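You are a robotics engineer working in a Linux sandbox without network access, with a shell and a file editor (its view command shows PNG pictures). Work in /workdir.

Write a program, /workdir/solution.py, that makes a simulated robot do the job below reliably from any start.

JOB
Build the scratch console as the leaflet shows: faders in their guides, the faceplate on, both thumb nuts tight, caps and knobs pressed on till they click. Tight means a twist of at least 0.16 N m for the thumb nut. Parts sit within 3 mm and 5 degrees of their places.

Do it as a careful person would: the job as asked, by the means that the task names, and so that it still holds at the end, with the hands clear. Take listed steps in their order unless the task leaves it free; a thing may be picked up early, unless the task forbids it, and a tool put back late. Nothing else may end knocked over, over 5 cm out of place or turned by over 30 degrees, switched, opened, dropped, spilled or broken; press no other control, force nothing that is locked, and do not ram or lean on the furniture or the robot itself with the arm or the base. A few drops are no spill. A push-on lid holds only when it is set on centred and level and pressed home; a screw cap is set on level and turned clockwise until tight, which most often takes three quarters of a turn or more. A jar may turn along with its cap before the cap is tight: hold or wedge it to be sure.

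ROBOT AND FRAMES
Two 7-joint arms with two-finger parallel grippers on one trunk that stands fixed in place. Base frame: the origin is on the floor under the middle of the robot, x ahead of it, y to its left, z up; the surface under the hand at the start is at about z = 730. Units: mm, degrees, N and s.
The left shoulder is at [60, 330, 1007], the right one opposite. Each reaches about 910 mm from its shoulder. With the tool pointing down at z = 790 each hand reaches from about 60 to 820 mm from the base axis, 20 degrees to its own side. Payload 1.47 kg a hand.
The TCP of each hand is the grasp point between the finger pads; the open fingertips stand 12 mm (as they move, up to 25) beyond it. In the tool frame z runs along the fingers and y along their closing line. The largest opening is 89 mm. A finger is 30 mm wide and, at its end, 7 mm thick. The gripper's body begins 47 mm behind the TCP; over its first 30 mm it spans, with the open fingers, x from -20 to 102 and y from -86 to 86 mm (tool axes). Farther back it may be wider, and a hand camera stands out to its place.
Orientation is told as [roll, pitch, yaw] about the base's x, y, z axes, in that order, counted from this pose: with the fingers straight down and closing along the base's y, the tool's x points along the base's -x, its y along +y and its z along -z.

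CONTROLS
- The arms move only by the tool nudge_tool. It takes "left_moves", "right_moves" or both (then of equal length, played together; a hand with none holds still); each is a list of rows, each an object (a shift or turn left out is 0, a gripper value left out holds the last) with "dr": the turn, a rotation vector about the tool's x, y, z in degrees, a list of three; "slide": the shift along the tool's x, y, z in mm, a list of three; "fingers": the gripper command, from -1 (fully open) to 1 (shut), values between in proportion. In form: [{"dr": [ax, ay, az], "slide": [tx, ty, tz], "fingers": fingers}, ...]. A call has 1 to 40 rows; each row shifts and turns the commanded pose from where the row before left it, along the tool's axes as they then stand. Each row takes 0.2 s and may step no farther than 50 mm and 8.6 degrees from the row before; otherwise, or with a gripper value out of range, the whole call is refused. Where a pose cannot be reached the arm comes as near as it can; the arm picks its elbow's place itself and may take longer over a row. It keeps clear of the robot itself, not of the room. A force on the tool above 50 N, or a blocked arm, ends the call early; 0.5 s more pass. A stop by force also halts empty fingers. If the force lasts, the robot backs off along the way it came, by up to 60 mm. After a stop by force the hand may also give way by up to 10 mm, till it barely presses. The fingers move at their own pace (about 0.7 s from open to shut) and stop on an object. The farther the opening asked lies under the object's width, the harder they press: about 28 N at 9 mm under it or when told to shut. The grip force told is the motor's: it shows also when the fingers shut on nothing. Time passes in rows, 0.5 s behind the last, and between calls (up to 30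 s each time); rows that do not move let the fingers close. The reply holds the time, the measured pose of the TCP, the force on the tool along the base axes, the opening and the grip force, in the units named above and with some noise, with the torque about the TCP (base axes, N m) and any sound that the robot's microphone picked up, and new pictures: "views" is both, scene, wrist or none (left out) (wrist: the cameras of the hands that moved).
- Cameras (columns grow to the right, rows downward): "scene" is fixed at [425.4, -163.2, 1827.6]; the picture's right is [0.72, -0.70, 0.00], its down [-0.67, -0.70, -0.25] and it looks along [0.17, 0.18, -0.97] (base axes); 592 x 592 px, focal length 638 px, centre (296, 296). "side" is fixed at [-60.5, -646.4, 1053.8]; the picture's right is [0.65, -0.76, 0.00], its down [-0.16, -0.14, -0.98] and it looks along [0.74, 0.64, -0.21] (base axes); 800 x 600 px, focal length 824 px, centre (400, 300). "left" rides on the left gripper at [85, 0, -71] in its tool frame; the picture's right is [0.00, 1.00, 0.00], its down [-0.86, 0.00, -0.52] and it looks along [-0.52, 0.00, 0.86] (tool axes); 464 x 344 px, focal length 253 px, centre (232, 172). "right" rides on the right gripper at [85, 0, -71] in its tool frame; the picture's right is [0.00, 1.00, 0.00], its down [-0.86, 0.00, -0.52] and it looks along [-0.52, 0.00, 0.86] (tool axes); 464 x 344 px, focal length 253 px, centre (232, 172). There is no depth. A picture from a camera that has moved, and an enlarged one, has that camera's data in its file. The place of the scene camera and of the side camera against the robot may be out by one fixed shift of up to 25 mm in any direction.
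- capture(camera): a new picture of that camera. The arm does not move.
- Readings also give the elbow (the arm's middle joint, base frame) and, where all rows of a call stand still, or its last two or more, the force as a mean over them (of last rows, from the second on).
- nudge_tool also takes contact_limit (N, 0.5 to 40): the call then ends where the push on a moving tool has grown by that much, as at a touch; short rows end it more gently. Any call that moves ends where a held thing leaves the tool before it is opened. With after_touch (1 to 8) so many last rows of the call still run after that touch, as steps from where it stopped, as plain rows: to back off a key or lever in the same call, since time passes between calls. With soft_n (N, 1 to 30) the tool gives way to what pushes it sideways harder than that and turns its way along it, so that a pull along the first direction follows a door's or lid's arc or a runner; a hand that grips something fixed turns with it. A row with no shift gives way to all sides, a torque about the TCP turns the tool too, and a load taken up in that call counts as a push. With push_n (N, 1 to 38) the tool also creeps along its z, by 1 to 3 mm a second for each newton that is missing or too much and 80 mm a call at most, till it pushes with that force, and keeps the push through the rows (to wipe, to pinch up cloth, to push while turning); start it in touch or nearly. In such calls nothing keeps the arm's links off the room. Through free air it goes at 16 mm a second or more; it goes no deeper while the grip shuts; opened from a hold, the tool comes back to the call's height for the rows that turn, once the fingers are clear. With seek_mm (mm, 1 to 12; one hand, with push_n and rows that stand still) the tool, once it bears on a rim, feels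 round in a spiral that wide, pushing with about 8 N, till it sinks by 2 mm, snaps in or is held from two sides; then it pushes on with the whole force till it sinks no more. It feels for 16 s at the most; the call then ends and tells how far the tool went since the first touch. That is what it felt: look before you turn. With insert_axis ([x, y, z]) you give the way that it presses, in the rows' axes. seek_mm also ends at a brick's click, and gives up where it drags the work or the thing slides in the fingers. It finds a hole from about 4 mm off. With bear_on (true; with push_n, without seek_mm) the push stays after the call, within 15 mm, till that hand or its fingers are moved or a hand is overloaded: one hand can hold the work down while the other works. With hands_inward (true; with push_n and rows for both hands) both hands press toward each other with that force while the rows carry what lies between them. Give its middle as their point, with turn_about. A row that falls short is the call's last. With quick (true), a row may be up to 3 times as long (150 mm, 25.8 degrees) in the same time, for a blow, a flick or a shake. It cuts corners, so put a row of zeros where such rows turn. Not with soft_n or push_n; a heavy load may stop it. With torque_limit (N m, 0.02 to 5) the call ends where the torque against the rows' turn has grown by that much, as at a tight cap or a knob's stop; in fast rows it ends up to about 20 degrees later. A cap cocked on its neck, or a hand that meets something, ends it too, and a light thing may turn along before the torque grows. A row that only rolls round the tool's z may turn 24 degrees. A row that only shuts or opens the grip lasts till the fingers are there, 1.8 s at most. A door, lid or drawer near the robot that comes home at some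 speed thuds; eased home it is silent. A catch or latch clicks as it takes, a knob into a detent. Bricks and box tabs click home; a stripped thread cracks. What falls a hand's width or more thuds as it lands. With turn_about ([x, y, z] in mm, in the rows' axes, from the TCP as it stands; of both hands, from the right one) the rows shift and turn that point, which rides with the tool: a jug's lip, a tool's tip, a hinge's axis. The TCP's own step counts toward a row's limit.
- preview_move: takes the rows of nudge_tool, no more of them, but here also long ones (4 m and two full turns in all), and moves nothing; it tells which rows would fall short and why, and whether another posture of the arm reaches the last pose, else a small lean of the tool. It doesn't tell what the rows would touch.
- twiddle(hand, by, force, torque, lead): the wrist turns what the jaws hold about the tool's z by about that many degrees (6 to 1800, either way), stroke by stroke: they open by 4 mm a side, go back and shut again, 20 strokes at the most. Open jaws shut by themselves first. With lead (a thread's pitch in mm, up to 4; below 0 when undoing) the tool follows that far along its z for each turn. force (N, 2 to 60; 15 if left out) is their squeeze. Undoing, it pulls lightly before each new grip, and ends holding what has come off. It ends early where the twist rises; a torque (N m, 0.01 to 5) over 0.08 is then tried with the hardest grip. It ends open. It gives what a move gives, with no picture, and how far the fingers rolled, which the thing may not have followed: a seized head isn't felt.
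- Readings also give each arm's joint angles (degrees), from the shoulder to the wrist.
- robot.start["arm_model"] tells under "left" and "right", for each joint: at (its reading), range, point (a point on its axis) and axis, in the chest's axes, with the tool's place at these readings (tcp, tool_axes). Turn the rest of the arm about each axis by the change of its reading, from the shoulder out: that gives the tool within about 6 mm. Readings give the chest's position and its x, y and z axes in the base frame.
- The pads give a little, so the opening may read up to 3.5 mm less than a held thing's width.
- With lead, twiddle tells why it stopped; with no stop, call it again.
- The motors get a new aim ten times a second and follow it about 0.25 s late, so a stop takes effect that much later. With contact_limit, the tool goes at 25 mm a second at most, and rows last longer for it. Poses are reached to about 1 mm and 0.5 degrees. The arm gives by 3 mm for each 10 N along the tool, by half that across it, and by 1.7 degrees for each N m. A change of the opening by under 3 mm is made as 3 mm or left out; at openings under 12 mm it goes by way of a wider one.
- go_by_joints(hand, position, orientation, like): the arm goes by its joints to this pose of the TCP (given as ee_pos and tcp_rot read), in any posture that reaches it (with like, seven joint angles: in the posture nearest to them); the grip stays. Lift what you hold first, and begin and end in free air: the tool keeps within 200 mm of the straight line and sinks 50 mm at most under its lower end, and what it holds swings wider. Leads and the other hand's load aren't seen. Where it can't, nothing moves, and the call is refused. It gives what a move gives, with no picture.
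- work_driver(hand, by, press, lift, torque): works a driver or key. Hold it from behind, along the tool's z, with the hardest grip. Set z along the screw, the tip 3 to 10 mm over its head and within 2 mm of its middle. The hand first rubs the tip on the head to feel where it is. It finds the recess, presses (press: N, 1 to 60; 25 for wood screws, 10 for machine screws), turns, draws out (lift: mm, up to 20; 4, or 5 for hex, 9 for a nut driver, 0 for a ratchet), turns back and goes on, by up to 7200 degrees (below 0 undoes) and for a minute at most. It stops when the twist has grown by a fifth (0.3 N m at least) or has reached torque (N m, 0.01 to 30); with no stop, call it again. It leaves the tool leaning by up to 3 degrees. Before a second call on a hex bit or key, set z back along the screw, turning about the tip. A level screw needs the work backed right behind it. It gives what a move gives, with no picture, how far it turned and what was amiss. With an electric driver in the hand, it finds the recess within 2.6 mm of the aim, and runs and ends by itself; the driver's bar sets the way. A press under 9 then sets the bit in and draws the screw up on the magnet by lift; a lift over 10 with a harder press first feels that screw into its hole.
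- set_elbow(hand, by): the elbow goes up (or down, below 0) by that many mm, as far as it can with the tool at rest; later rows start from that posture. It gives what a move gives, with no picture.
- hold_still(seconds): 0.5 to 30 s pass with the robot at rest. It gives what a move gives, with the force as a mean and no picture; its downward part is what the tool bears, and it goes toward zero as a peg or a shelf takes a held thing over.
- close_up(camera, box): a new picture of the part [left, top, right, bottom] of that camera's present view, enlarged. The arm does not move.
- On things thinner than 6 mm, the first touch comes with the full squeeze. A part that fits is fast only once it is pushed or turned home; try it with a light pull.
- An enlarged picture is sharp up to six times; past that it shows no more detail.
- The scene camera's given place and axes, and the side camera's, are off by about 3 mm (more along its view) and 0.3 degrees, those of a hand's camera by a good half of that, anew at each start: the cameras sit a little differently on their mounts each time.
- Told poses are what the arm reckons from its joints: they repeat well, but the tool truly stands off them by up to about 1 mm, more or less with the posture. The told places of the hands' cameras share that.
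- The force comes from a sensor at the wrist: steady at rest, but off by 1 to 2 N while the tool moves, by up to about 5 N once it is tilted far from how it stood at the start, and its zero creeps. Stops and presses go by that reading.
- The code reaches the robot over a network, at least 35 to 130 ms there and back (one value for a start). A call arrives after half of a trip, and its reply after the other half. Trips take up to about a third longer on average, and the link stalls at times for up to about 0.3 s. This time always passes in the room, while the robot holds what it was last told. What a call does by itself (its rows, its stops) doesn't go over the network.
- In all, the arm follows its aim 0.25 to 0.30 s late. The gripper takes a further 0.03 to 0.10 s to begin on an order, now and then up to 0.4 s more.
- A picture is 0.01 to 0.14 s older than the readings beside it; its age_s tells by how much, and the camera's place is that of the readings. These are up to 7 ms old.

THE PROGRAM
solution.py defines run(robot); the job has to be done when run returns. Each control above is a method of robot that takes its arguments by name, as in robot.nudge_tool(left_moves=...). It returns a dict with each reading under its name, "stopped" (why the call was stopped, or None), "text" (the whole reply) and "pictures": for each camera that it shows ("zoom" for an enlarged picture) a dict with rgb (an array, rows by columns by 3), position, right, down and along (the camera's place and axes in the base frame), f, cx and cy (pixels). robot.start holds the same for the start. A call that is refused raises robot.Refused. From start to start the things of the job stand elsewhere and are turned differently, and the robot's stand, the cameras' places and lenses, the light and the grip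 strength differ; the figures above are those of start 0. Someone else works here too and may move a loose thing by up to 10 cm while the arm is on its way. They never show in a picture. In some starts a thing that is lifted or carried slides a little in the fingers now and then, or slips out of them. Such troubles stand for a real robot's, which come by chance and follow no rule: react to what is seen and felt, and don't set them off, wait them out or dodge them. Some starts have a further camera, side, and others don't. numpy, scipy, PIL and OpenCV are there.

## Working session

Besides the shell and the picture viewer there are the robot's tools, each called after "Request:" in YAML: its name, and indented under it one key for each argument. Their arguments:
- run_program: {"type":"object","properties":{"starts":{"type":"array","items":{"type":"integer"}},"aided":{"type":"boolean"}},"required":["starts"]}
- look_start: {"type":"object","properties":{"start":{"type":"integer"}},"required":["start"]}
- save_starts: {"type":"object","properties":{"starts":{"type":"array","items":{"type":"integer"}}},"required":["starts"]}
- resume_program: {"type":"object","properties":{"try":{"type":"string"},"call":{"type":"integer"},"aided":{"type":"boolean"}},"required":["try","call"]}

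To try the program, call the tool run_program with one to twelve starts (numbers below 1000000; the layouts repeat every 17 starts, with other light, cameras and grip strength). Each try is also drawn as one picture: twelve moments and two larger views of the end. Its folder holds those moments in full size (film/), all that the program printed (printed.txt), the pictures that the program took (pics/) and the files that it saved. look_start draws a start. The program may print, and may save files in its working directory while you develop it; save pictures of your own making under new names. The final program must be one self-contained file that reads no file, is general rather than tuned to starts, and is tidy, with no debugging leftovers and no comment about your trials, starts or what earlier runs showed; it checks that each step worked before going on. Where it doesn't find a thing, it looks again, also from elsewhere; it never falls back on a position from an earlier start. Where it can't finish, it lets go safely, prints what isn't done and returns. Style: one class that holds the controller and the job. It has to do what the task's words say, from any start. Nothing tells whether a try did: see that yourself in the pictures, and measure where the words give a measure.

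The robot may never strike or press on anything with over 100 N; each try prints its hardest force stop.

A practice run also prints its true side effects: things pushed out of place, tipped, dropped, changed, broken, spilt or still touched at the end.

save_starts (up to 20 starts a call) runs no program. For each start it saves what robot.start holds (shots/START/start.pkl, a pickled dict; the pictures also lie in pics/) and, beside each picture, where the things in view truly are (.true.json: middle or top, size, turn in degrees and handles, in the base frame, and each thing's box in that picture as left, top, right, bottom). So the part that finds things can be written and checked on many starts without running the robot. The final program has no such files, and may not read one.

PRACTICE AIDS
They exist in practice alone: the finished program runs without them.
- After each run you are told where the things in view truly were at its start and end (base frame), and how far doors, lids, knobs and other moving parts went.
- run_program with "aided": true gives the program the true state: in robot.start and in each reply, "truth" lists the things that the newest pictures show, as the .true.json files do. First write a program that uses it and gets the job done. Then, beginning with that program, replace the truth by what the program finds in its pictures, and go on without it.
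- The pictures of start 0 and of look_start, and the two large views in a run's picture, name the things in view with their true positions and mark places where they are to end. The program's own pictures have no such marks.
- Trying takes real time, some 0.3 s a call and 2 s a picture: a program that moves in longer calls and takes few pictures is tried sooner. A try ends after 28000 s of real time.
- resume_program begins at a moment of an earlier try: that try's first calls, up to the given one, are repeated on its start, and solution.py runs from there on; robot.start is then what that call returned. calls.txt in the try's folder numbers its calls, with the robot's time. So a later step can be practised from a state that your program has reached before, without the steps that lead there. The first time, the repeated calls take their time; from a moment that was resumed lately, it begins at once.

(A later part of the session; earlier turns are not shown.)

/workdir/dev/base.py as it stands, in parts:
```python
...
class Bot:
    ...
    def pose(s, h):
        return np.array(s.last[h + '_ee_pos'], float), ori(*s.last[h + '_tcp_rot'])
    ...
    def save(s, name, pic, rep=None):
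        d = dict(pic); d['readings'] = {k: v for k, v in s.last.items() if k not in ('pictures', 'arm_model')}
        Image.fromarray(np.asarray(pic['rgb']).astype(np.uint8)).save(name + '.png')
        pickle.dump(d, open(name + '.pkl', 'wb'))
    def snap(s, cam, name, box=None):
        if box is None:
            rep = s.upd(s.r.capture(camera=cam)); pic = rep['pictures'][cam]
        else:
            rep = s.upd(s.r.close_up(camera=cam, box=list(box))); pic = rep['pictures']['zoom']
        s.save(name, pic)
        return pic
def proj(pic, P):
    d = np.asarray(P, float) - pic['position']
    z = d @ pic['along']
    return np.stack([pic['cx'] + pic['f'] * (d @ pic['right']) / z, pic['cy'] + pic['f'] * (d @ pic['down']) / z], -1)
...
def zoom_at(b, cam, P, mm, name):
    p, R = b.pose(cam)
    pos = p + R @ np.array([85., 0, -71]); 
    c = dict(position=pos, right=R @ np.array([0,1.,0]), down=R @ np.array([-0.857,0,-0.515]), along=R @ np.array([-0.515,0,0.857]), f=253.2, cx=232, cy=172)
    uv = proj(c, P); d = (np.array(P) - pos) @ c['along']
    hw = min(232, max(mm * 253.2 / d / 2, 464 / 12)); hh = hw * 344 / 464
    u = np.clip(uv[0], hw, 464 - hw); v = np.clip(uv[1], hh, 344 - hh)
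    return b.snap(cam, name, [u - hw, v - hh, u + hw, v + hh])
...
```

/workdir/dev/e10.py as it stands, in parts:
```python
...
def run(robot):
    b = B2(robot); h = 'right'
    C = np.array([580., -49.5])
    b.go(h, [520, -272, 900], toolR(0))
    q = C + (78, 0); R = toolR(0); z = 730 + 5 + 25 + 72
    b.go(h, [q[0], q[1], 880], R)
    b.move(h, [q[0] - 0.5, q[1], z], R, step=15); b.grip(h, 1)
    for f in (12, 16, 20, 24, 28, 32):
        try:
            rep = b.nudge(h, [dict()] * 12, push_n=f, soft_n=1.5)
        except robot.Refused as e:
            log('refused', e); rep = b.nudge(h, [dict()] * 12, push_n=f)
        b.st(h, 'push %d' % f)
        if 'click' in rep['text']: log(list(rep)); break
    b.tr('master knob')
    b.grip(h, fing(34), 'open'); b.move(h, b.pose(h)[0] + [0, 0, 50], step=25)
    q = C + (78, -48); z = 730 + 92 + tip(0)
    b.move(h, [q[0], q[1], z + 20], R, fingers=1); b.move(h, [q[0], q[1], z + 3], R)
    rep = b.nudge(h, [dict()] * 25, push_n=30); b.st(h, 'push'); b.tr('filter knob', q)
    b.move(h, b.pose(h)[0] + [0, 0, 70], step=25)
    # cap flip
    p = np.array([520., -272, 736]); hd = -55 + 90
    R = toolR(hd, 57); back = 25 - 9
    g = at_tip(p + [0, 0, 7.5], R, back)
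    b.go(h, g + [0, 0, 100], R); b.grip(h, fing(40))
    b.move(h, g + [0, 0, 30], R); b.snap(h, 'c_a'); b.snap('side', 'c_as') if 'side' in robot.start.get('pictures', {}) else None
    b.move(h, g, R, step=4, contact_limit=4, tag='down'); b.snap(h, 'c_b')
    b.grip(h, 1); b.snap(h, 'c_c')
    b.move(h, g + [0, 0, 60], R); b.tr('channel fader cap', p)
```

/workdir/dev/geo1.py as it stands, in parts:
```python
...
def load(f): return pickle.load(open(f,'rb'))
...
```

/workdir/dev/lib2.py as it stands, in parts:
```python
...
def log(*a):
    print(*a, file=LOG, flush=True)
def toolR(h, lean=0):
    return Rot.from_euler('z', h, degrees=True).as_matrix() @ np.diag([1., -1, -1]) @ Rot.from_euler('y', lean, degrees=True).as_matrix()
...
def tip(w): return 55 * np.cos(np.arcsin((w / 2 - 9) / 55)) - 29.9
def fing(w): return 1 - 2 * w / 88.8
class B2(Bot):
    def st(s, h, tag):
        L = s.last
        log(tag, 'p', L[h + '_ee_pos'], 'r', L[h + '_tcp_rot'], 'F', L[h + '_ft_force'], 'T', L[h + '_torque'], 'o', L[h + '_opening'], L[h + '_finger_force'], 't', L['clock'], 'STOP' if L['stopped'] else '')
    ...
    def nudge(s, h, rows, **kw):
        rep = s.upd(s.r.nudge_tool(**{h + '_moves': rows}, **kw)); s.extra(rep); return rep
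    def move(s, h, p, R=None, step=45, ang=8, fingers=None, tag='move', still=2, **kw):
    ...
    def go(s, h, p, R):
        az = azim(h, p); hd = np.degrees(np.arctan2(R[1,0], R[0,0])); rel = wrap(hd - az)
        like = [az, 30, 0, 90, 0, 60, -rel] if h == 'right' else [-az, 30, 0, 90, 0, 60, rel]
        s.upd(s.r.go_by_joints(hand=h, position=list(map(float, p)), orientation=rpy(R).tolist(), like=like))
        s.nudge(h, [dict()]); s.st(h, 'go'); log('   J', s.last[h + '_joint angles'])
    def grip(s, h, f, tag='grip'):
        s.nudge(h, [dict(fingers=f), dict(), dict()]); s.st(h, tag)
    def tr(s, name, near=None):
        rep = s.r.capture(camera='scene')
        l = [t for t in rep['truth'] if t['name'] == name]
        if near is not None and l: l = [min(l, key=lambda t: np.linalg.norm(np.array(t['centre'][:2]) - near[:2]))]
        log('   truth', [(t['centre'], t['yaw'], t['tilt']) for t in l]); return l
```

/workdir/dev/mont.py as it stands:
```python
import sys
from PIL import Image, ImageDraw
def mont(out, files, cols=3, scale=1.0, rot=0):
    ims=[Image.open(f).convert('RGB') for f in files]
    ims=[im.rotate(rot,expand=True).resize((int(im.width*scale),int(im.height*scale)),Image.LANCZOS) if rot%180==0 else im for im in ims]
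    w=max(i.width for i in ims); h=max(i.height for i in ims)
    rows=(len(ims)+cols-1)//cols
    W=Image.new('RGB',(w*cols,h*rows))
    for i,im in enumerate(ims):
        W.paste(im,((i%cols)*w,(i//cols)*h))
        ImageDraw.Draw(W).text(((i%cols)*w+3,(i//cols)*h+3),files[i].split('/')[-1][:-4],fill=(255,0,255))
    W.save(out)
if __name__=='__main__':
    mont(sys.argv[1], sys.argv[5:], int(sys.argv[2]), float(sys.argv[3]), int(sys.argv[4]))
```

```bash
cd /workdir && python3 - <<'E'
s=open('dev/e10.py').read()
s=s[:s.index("    # cap flip")]
s+='''    # cap flip
    p = np.array([520., -272, 736]); hd = -55 + 90; u = np.array([np.cos(np.radians(hd)), np.sin(np.radians(hd)), 0])
    R = toolR(hd, 60)
    corner = p - 4.5 * u; corner[2] = 731
    g = corner + 15 * R[:, 0] - 25 * R[:, 2]
    b.go(h, [p[0], p[1], 900], toolR(hd)); b.grip(h, fing(40))
    b.move(h, g + [0, 0, 100], R); log(b.last[h + '_joint angles'])
    b.move(h, g + [0, 0, 30], R); b.snap(h, 'c_a')
    b.move(h, g, R, step=4, contact_limit=4, tag='down'); b.snap(h, 'c_b'); log(b.last[h + '_joint angles'])
    b.grip(h, 1); zoom_at(b, h, p, 70, 'c_c')
    p0, R0_ = b.pose(h); rel = R0_.T @ (p - p0)
    b.move(h, g + [0, 0, 60], R); b.tr('channel fader cap', p)
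    R2 = toolR(hd, -30); g2 = np.array([p[0], p[1], 730 + 9.5 + 2]) - R2 @ rel
    b.move(h, g2 + [0, 0, 60], R2); b.tr('channel fader cap', p); log(b.last[h + '_joint angles'])
    b.move(h, g2 + [0, 0, 10], R2); zoom_at(b, h, p + [0, 0, 14], 70, 'c_d')
    b.move(h, g2 - [0, 0, 4], R2, step=2, contact_limit=3, tag='down'); b.tr('channel fader cap', p); b.snap(h, 'c_e')
    b.grip(h, fing(40)); b.tr('channel fader cap', p); zoom_at(b, h, p, 70, 'c_f')
    b.move(h, g2 + [0, 0, 60], R2)
    t = b.tr('channel fader cap', p)[0]; p = np.array(t['centre']); R = toolR(hd); w = 22
    z = 730 + 5 + tip(w)
    b.move(h, [p[0], p[1], z + 50], R); b.move(h, [p[0], p[1], z], R, step=15); b.grip(h, 1)
    b.move(h, [p[0], p[1], 865], R, step=25); zoom_at(b, h, b.pose(h)[0] - [0, 0, 20], 70, 'c_g')
    q = C + (-8, -55); R = toolR(0)
    b.move(h, [q[0], q[1], 865], R)
    z_top = z + 87; name = 'channel fader cap'
    b.move(h, [q[0], q[1], z_top + 12], R, step=15)
    b.move(h, [q[0], q[1], z_top + 4], R)
    zoom_at(b, h, b.pose(h)[0] - [0, 0, 28], 70, 'c_h')
    b.move(h, [q[0], q[1], z_top - 18], R, step=1.5, contact_limit=3, tag='down'); b.tr(name, q)
    b.nudge(h, [dict()] * 10, push_n=5, seek_mm=3); b.st(h, 'seek'); b.tr(name, q)
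    for f in (12, 16, 20, 24, 28, 32):
        rep = b.nudge(h, [dict()] * 12, push_n=f)
        b.st(h, 'push %d' % f)
        if 'click' in rep['text']: break
    b.tr(name, q); zoom_at(b, h, b.pose(h)[0] - [0, 0, 28], 70, 'c_i')
    b.grip(h, fing(34), 'open'); b.move(h, b.pose(h)[0] + [0, 0, 50], step=25)
'''
open('dev/e10.py','w').write(s)
E
cat dev/base.py dev/lib2.py dev/e10.py > solution.py
```

```text
(no output)
```

Request:
resume_program:
  try: "010_start9"
  call: 146
  aided: true

```text
start 9: the program ran to its end; ended at 297 s after 67 calls; force stops 1, the hardest at 50 N; side effects: none; picture: runs/011_start9/film.png
truly, at the start (base frame, mm): channel fader middle [425.0, -326.0, 751.0], turned 134.0 degrees; channel fader middle [534.0, -412.0, 751.0], turned -46.0 degrees; crossfader middle [631.0, -349.0, 751.0], turned 44.0 degrees; faceplate middle [389.0, 192.0, 740.0], turned 84.0 degrees; channel fader cap middle [456.0, -479.0, 736.0], turned 55.0 degrees; channel fader cap middle [520.0, -272.0, 736.0], turned -55.0 degrees; crossfader cap middle [612.0, -519.0, 736.0], turned -168.0 degrees; thumb nut middle [398.0, -121.0, 739.0], turned -134.0 degrees; thumb nut middle [449.0, -251.0, 739.0], turned -24.0 degrees; filter knob middle [416.0, -29.0, 740.0], turned 37.0 degrees; master knob middle [617.0, -476.0, 740.0], turned -114.0 degrees; filter knob middle [782.0, -290.0, 740.0], turned -87.0 degrees; console chassis middle [580.0, -50.0, 773.0], turned -90.0 degrees
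truly, at the end (base frame, mm): channel fader middle [372.0, -277.0, 752.0], turned 139.0 degrees; channel fader middle [578.0, -137.0, 796.0], turned -101.0 degrees; crossfader middle [514.0, -65.0, 794.0], turned 169.0 degrees; faceplate middle [389.0, 192.0, 740.0], turned 84.0 degrees; channel fader cap middle [456.0, -479.0, 736.0], turned 55.0 degrees; channel fader cap middle [571.0, -97.0, 779.0], turned -92.0 degrees; crossfader cap middle [612.0, -519.0, 736.0], turned -168.0 degrees; thumb nut middle [398.0, -121.0, 739.0], turned -134.0 degrees; thumb nut middle [449.0, -251.0, 739.0], turned -24.0 degrees; filter knob middle [664.0, -144.0, 812.0], turned -11.0 degrees; master knob middle [541.0, -256.0, 741.0], turned -55.0 degrees; filter knob middle [782.0, -290.0, 740.0], turned -87.0 degrees; console chassis middle [597.0, -82.0, 773.0], turned -101.0 degrees; console leaflet middle [888.0, 10.0, 863.0], turned -93.0 degrees
```

```bash
cd /workdir && cut -c1-260 runs/011_start9/log.txt | sed 's/ T \[[^]]*\]//' && python3 dev/mont.py tmp/m.png 5 0.7 0 runs/011_start9/c_?.png
```

```text
go p [519.8, -272.3, 899.9] r [-0.2, 0.1, -179.9] F [0.1, 0.2, -0.1] o 33.9 0.1 t 187.6 
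   J [12.8, 3.4, -5.7, 124.7, 0.7, 51.9, 6.5]
go p [657.7, -49.5, 879.7] r [0.1, 0.1, -179.9] F [0.0, 0.0, 0.0] o 33.9 0.1 t 190.2 
   J [25.1, 42.9, 0.2, 69.5, -0.2, 67.5, 25.2]
move [657.5 -49.5 832. ] p [657.8, -49.3, 832.0] r [0.1, 0.1, -179.9] F [-0.1, 0.1, -0.1] o 33.9 0.1 t 192.0 
grip p [657.8, -49.7, 832.1] r [0.2, 0.0, -180.0] F [-0.4, -1.6, 0.3] o 20.4 28.3 t 193.4 
push 12 p [657.6, -50.2, 832.0] r [-0.4, 0.5, -179.9] F [0.3, 0.1, 11.9] o 20.4 28.0 t 196.4 
   >> ['heard: snap']
push 16 p [657.5, -50.0, 831.0] r [-0.2, 0.4, -179.8] F [0.9, 0.1, 14.6] o 20.4 28.2 t 199.4 
push 20 p [657.4, -50.1, 831.0] r [-0.3, 0.4, -179.7] F [-1.2, -0.2, 19.9] o 20.4 27.9 t 202.4 
push 24 p [657.3, -50.1, 830.7] r [-0.3, 0.7, -179.7] F [-1.2, -0.1, 24.4] o 20.4 27.7 t 205.4 
push 28 p [657.0, -50.1, 826.0] r [-0.3, 0.9, -179.8] F [-2.1, -1.1, 28.2] o 20.4 27.5 t 208.4 
push 32 p [656.1, -50.0, 816.2] r [-0.2, 1.2, -179.7] F [0.1, -0.2, 31.5] o 19.9 27.7 t 211.4 
   truth [([658.0, -50.0, 811.0], -105.0, 0)]
open p [656.1, -50.0, 816.2] r [-0.2, 1.1, -179.7] F [0.1, -0.2, -0.2] o 33.9 0.1 t 213.2 
move [656.1 -50.  866.2] p [648.7, -55.0, 837.7] r [0.6, -0.8, -179.7] F [-0.1, 0.2, -0.1] o 34.4 0.2 t 214.6 
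move [658.  -97.5 866.4] p [650.4, -98.0, 854.1] r [0.7, -1.8, 179.9] F [-4.5, 1.0, -19.2] o 20.4 27.9 t 216.0 
move [658.  -97.5 849.4] p [657.4, -96.8, 849.4] r [0.0, -0.5, -179.9] F [-4.9, 1.4, -18.5] o 20.4 27.8 t 217.2 
push p [661.7, -97.7, 840.0] r [-0.2, 0.8, 179.8] F [-20.5, -6.1, 10.4] o 20.4 27.7 t 222.8 
   truth [([663.0, -144.0, 812.0], -15.0, 0)]
   >> ['heard: pop']
move [661.7 -97.7 910. ] p [665.5, -96.8, 898.8] r [-0.5, 1.6, 179.9] F [0.0, 0.2, -0.4] o 20.4 28.0 t 224.6 
go p [520.0, -271.7, 900.0] r [0.1, 0.1, -145.1] F [0.1, 0.1, -0.3] o 20.4 28.2 t 228.7 
   J [6.3, 3.4, 1.0, 124.6, -0.1, 52.0, -27.6]
   >> ['heard: thud']
grip p [519.8, -272.2, 900.1] r [0.1, 0.0, -145.1] F [0.1, -0.1, -0.3] o 40.3 0.1 t 230.1 
move [ 504.7 -282.7  856.5] p [505.1, -283.0, 856.3] r [-0.4, 59.9, -145.2] F [-0.8, 1.0, 0.7] o 40.3 0.1 t 232.7 
[8.7, -1.3, -14.3, 152.6, 120.4, 40.8, -151.3]
move [ 504.7 -282.7  786.5] p [504.7, -282.7, 786.3] r [0.3, 60.1, -145.0] F [-0.7, 0.8, 0.9] o 40.3 0.1 t 234.1 
down [ 504.7 -282.7  756.5] p [505.0, -282.4, 756.8] r [0.3, 60.1, -144.5] F [-0.6, 1.0, 0.9] o 40.3 0.0 t 236.8 
[6.9, 20.6, -14.6, 148.7, 131.3, 55.7, -166.5]
grip p [505.0, -282.4, 756.9] r [0.3, 60.1, -144.5] F [-0.6, 0.9, 1.1] o 22.1 27.8 t 238.5 
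move [ 504.7 -282.7  816.5] p [504.6, -282.8, 816.2] r [-0.4, 60.0, -145.1] F [-0.7, 1.0, 0.6] o 22.1 28.4 t 240.0 
   truth [([520.0, -272.0, 796.0], -54.0, 90)]
move [ 537.1 -259.9  819.7] p [537.2, -260.3, 820.0] r [-0.1, -30.0, -145.1] F [0.1, -0.2, -0.3] o 22.1 27.4 t 243.5 
   truth [([519.0, -273.0, 800.0], -55.0, 1)]
[30.5, 36.6, -21.4, 93.1, 0.5, 79.9, -25.2]
   >> ['stops so far: 1, the hardest at 50 N', 'stopped in row 3 (right hand): the force on the tool passed its limit at 50 N (the readings are from after the stop); the commanded pose is now the measured one']
move [ 537.1 -259.9  769.7] p [537.4, -260.0, 787.1] r [-0.2, -29.6, -145.1] F [-0.5, -0.7, 0.5] o 22.1 27.8 t 244.6 STOP
   >> ['stops so far: 1, the hardest at 50 N', "stopped in row 3 (right hand): the force on the tool changed by as much as was asked; the commanded pose now lies on the row's line, as far along as the tool got"]
down [ 537.1 -259.9  755.7] p [538.3, -259.5, 786.3] r [-0.1, -29.5, -145.0] F [-0.6, -0.5, 1.5] o 22.1 27.8 t 245.9 STOP
   truth [([520.0, -272.0, 766.0], -55.0, 0)]
   >> ['stops so far: 1, the hardest at 50 N']
grip p [537.8, -259.9, 786.7] r [-0.2, -29.8, -145.0] F [0.8, 0.7, 1.4] o 40.3 0.0 t 247.5 
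   truth [([450.0, -315.0, 736.0], -64.0, 90)]
   >> ['stops so far: 1, the hardest at 50 N']
move [ 537.1 -259.9  819.7] p [536.6, -259.9, 819.4] r [-0.2, -30.2, -145.0] F [-0.1, -0.1, -0.7] o 40.3 0.0 t 248.9 
   truth [([450.0, -315.0, 736.0], -64.0, 90)]
   >> ['stops so far: 1, the hardest at 50 N']
move [ 450.  -315.   810.1] p [450.4, -314.5, 810.0] r [0.1, -0.3, -144.7] F [0.1, 0.3, -0.6] o 40.3 0.0 t 250.7 
   >> ['stops so far: 1, the hardest at 50 N']
move [ 450.  -315.   760.1] p [450.4, -315.0, 760.3] r [0.1, 0.3, -145.2] F [0.2, 0.1, -0.2] o 40.3 0.1 t 252.5 
   >> ['stops so far: 1, the hardest at 50 N']
grip p [450.4, -315.0, 760.4] r [0.1, 0.3, -145.2] F [0.1, 0.0, 0.0] o 22.1 27.4 t 253.9 
   >> ['stops so far: 1, the hardest at 50 N']
move [ 450. -315.  865.] p [449.7, -315.5, 864.4] r [0.2, -0.2, -145.2] F [-0.1, 0.1, -0.4] o 22.1 28.0 t 255.9 
   >> ['stops so far: 1, the hardest at 50 N']
move [ 572.  -104.5  865. ] p [571.4, -103.4, 866.1] r [-0.3, 0.0, -179.7] F [-0.2, -0.1, -0.1] o 22.1 28.0 t 258.2 
   >> ['stops so far: 1, the hardest at 50 N']
move [ 572.  -104.5  859.1] p [572.0, -105.0, 858.9] r [0.2, -0.1, 179.8] F [0.0, 0.1, -0.4] o 22.1 27.7 t 259.4 
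   >> ['stops so far: 1, the hardest at 50 N']
move [ 572.  -104.5  851.1] p [572.0, -104.6, 851.3] r [-0.3, 0.1, -179.7] F [0.0, -0.1, -0.3] o 22.1 27.7 t 260.6 
   >> ['stops so far: 1, the hardest at 50 N']
down [ 572.  -104.5  829.1] p [571.7, -104.3, 828.5] r [0.2, 0.0, 179.8] F [0.2, 0.1, -0.1] o 22.1 28.1 t 264.8 
   truth [([570.0, -104.0, 805.0], -90.0, 90)]
   >> ['the right tool went since the first touch: [-2.5, 4.5, -8.1]', 'stops so far: 1, the hardest at 50 N', 'stopped in row 10 (right hand): it sank and bears again, or is held from two sides; the commanded pose is now the measured one']
seek p [569.9, -99.3, 811.9] r [1.0, 0.2, 179.6] F [0.2, -0.2, 0.5] o 22.1 28.1 t 275.1 STOP
   truth [([569.0, -99.0, 788.0], -90.0, 90)]
   >> ['stops so far: 1, the hardest at 50 N']
push 12 p [570.3, -97.8, 811.6] r [1.2, 0.4, 179.5] F [-5.2, -0.9, 11.9] o 22.1 28.0 t 278.2 
   >> ['stops so far: 1, the hardest at 50 N']
push 16 p [570.4, -97.6, 811.5] r [1.3, 0.5, 179.4] F [-7.3, -0.8, 16.6] o 22.1 27.4 t 281.2 
   >> ['stops so far: 1, the hardest at 50 N']
push 20 p [570.6, -97.4, 811.4] r [1.4, 0.5, 179.3] F [-8.7, -1.1, 19.6] o 22.1 27.9 t 284.2 
   >> ['stops so far: 1, the hardest at 50 N']
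push 24 p [570.9, -96.9, 811.1] r [1.6, 0.5, 179.2] F [-10.9, -2.2, 23.8] o 22.1 27.6 t 287.2 
   >> ['stops so far: 1, the hardest at 50 N']
push 28 p [571.1, -96.6, 810.9] r [1.6, 0.6, 179.2] F [-12.3, -1.8, 28.1] o 22.1 27.9 t 290.1 
   >> ['stops so far: 1, the hardest at 50 N']
push 32 p [571.3, -96.2, 810.7] r [1.7, 0.8, 179.1] F [-12.8, -2.7, 31.1] o 22.1 28.3 t 293.1 
   truth [([570.0, -97.0, 787.0], -91.0, 90)]
   >> ['stops so far: 1, the hardest at 50 N']
open p [572.3, -95.5, 811.9] r [1.7, 0.8, 179.1] F [0.3, 1.7, 0.2] o 33.9 0.1 t 295.8 
   >> ['stops so far: 1, the hardest at 50 N']
move [572.3 -95.5 861.9] p [570.4, -100.6, 841.5] r [0.9, 0.3, 179.8] F [0.1, -0.1, -0.3] o 34.4 0.1 t 297.1 
```

View /workdir/tmp/m.png

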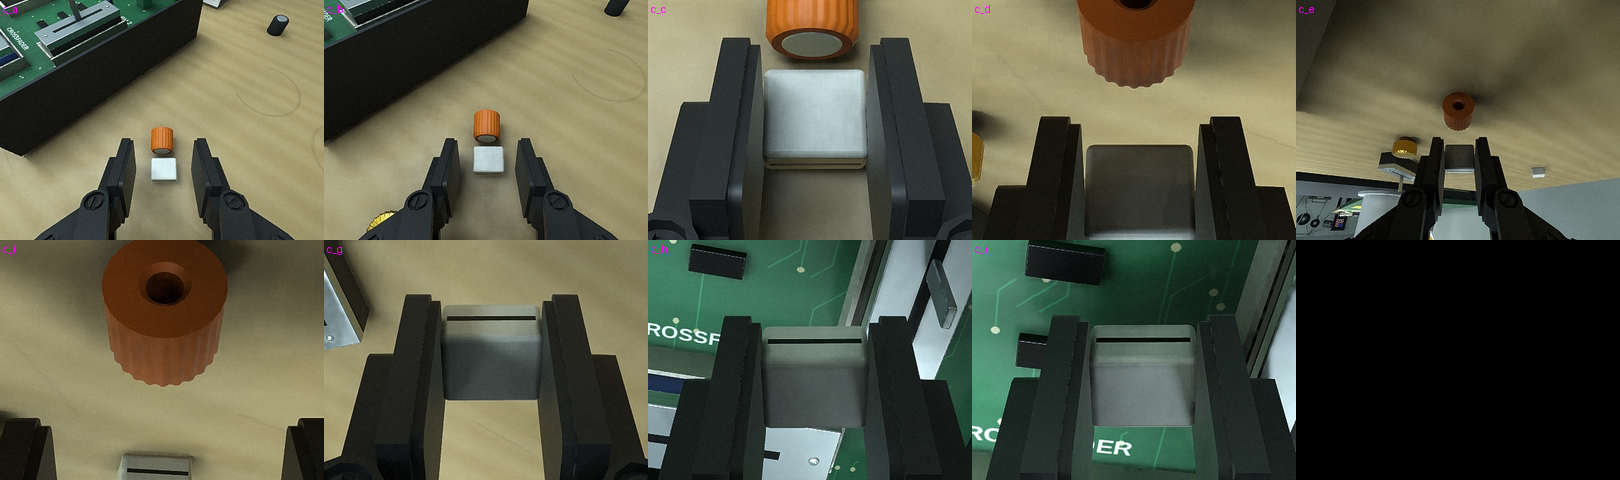

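```bash
cd /workdir
cat > dev/e11.py <<'E'
def run(robot):
    b = B2(robot)
    # left camera looks horizontally (-y) at the right gripper
    Rl = toolR(-90, 80); pl = np.array([430, 200, 1020.])
    b.go('right', [430, -260, 1050], toolR(0))
    b.go('left', [430, 300, 1000], toolR(-90, 30)); b.move('left', [430, 150, 960], toolR(-90, 100))
    k = 0
    for hd in (0, 90, -90):
        b.move('right', [430, -230, 960], toolR(hd))
        for w in (88.8, 36) if hd else (36,):
            b.grip('right', fing(w))
            zoom_at(b, 'left', np.array([430, -230, 1010.]), 330, 'g%d' % k); k += 1
        zoom_at(b, 'left', np.array([430, -230, 1180.]), 400, 'g%d' % k); k += 1
    b.go('left', (380, 480, 1000), toolR(25))
    h = 'right'; P = np.array([430, -480, 730.])
    b.go(h, [430, -480, 900], toolR(0)); b.grip(h, fing(22))
    for hd, lean in ((0, 0), (0, -30), (0, -38), (0, -45), (90, 60), (90, 66), (90, 72)):
        R = toolR(hd, lean); b.move(h, P + [0, 0, 130], R); b.move(h, P + [0, 0, 65], R)
        b.move(h, P + [0, 0, 5], R, step=3, contact_limit=3, tag='touch %d' % lean); log(b.last[h + '_joint angles'])
        b.move(h, P + [0, 0, 130], R)
E
cat dev/base.py dev/lib2.py dev/e11.py > solution.py
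```

```text
(no output)
```

Request:
run_program:
  starts: [7]

```text
start 7: the program ran to its end; ended at 99 s after 54 calls; force stops 0; side effects: none; picture: runs/012_start7/film.png
truly, at the start (base frame, mm): channel fader middle [791.0, -77.0, 751.0], turned -102.0 degrees; channel fader middle [670.0, -84.0, 751.0], turned -26.0 degrees; crossfader middle [671.0, -178.0, 751.0], turned 117.0 degrees; faceplate middle [689.0, 437.0, 740.0], turned -128.0 degrees; channel fader cap middle [563.0, -220.0, 736.0], turned -97.0 degrees; channel fader cap middle [558.0, -277.0, 736.0], turned -10.0 degrees; crossfader cap middle [407.0, 51.0, 736.0], turned 110.0 degrees; thumb nut middle [727.0, -246.0, 739.0], turned 2.0 degrees; thumb nut middle [533.0, -64.0, 739.0], turned -72.0 degrees; filter knob middle [759.0, -174.0, 740.0], turned -142.0 degrees; master knob middle [811.0, -198.0, 740.0], turned -150.0 degrees; filter knob middle [594.0, -71.0, 740.0], turned -178.0 degrees; console chassis middle [680.0, 100.0, 773.0], turned -90.0 degrees
truly, at the end (base frame, mm): channel fader middle [791.0, -77.0, 751.0], turned -102.0 degrees; channel fader middle [670.0, -84.0, 751.0], turned -26.0 degrees; crossfader middle [671.0, -178.0, 751.0], turned 117.0 degrees; faceplate middle [689.0, 437.0, 740.0], turned -128.0 degrees; channel fader cap middle [563.0, -220.0, 736.0], turned -97.0 degrees; channel fader cap middle [558.0, -277.0, 736.0], turned -10.0 degrees; crossfader cap middle [407.0, 51.0, 736.0], turned 110.0 degrees; thumb nut middle [727.0, -246.0, 739.0], turned 2.0 degrees; thumb nut middle [533.0, -64.0, 739.0], turned -72.0 degrees; filter knob middle [759.0, -174.0, 740.0], turned -142.0 degrees; master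 knob middle [811.0, -198.0, 740.0], turned -150.0 degrees; filter knob middle [594.0, -71.0, 740.0], turned -178.0 degrees
```

```bash
cd /workdir && grep -E "touch|^\[|>>" runs/012_start7/log.txt | cut -c1-200 | sed 's/ T \[[^]]*\]//' && cat > dev/g7.py <<'E'
import sys; sys.path.insert(0,'dev')
from geo1 import *
D='runs/012_start7/'
ims=[]
for k in range(8):
    p=load(D+'g%d.pkl'%k); rd=p['readings']; R=toolR(p); t=np.array(rd['right_ee_pos'])
    ax=0 if k<2 else 1
    a=np.arange(-130,130,0.6); z=np.arange(-340 if k in(1,4,7) else -150,40,0.6)
    if k in (1,4,7): a=np.arange(-130,130,1.2); z=np.arange(-340,40,1.2)
    A,Z=np.meshgrid(a,z); P=t+A[...,None]*R[:,ax]+Z[...,None]*R[:,2]
    uv=(proj(p,P)-0.5).astype(np.float32); im=cv2.remap(np.asarray(p['rgb']),uv[...,0],uv[...,1],cv2.INTER_CUBIC)
    im=(255*(im/255.)**0.5).astype(np.uint8)
    st=a[1]-a[0]
    for v in range(-120,130,20):
        j=int((v-a[0])/st); im[::4,j]=(255,0,0) if v else (255,255,0)
    for v in range(-340,40,20):
        i=int((v-z[0])/st)
        if 0<=i<len(z): im[i,::4]=(255,0,0) if v%100 else (255,255,0)
    im=cv2.resize(im,(432,316)); ims.append(im); print(k,p['position'].round(),rd['right_tcp_rot'],rd['right_opening'])
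ims.append(ims[0]*0)
Image.fromarray(np.vstack([np.hstack(ims[i:i+3]) for i in (0,3,6)])).resize((1728,1264),Image.LANCZOS).save('tmp/m.png')
E
python3 dev/g7.py
```

```text
   >> ["stopped in row 15 (right hand): the force on the tool changed by as much as was asked; the commanded pose now lies on the row's line, as far along as the tool got"]
touch 0 [ 430. -480.  735.] p [430.1, -479.7, 754.7] r [0.1, 0.0, -179.8] F [0.3, 0.4, 0.1] o 21.4 0.0 t 47.1 STOP
[-21.2, 12.1, -0.7, 143.8, 0.2, 24.1, -22.3]
   >> ["stopped in row 14 (right hand): the force on the tool changed by as much as was asked; the commanded pose now lies on the row's line, as far along as the tool got"]
touch -30 [ 430. -480.  735.] p [429.9, -479.8, 758.6] r [-0.1, -30.1, 179.8] F [-0.6, 0.1, 0.6] o 21.4 0.1 t 55.2 STOP
[-17.5, 28.3, -0.1, 115.4, -9.3, 65.5, -11.3]
   >> ["stopped in row 15 (right hand): the force on the tool changed by as much as was asked; the commanded pose now lies on the row's line, as far along as the tool got"]
touch -38 [ 430. -480.  735.] p [430.5, -479.9, 758.5] r [0.0, -37.9, 179.7] F [0.3, 0.2, 1.0] o 21.4 0.0 t 62.8 STOP
[-15.9, 34.5, -0.6, 107.0, -9.9, 75.5, -10.6]
   >> ["stopped in row 15 (right hand): the force on the tool changed by as much as was asked; the commanded pose now lies on the row's line, as far along as the tool got"]
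touch -45 [ 430. -480.  735.] p [430.2, -480.5, 757.9] r [0.0, -45.0, 180.0] F [-0.3, -0.1, -0.2] o 21.4 0.0 t 70.6 STOP
[-14.7, 40.4, -1.1, 99.3, -10.4, 84.3, -10.5]
   >> ["stopped in row 15 (right hand): the force on the tool changed by as much as was asked; the commanded pose now lies on the row's line, as far along as the tool got"]
touch 60 [ 430. -480.  735.] p [430.6, -480.6, 755.0] r [0.3, 59.9, -89.6] F [-0.7, -0.4, 0.4] o 21.4 0.1 t 81.6 STOP
[-48.6, 41.2, 5.3, 108.3, 36.2, 81.3, -156.3]
   >> ["stopped in row 16 (right hand): the force on the tool changed by as much as was asked; the commanded pose now lies on the row's line, as far along as the tool got"]
touch 66 [ 430. -480.  735.] p [429.8, -479.5, 753.2] r [0.0, 66.1, -90.0] F [-0.5, -0.4, 0.5] o 21.4 0.7 t 89.5 STOP
[-50.7, 45.9, 6.2, 104.1, 36.7, 86.7, -156.7]
   >> ["stopped in row 17 (right hand): the force on the tool changed by as much as was asked; the commanded pose now lies on the row's line, as far along as the tool got"]
touch 72 [ 430. -480.  735.] p [430.7, -479.8, 751.3] r [-0.5, 72.0, -90.5] F [-0.2, -0.4, 0.6] o 21.4 0.2 t 97.6 STOP
[-52.8, 51.0, 7.4, 99.4, 36.9, 91.8, -156.5]
0 [ 431.  234. 1031.] [-0.2, -0.1, -179.9] 35.6
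1 [ 431.  234. 1031.] [-0.2, -0.1, -179.9] 35.6
2 [ 431.  234. 1031.] [-0.2, -0.1, -90.0] 88.8
3 [ 431.  234. 1031.] [-0.2, -0.1, -90.0] 35.6
4 [ 431.  234. 1031.] [-0.2, -0.1, -90.0] 35.6
5 [ 431.  234. 1031.] [-0.2, -0.3, 89.8] 88.8
6 [ 431.  234. 1031.] [-0.2, -0.3, 89.8] 35.6
7 [ 431.  234. 1031.] [-0.2, -0.3, 89.8] 35.6
```

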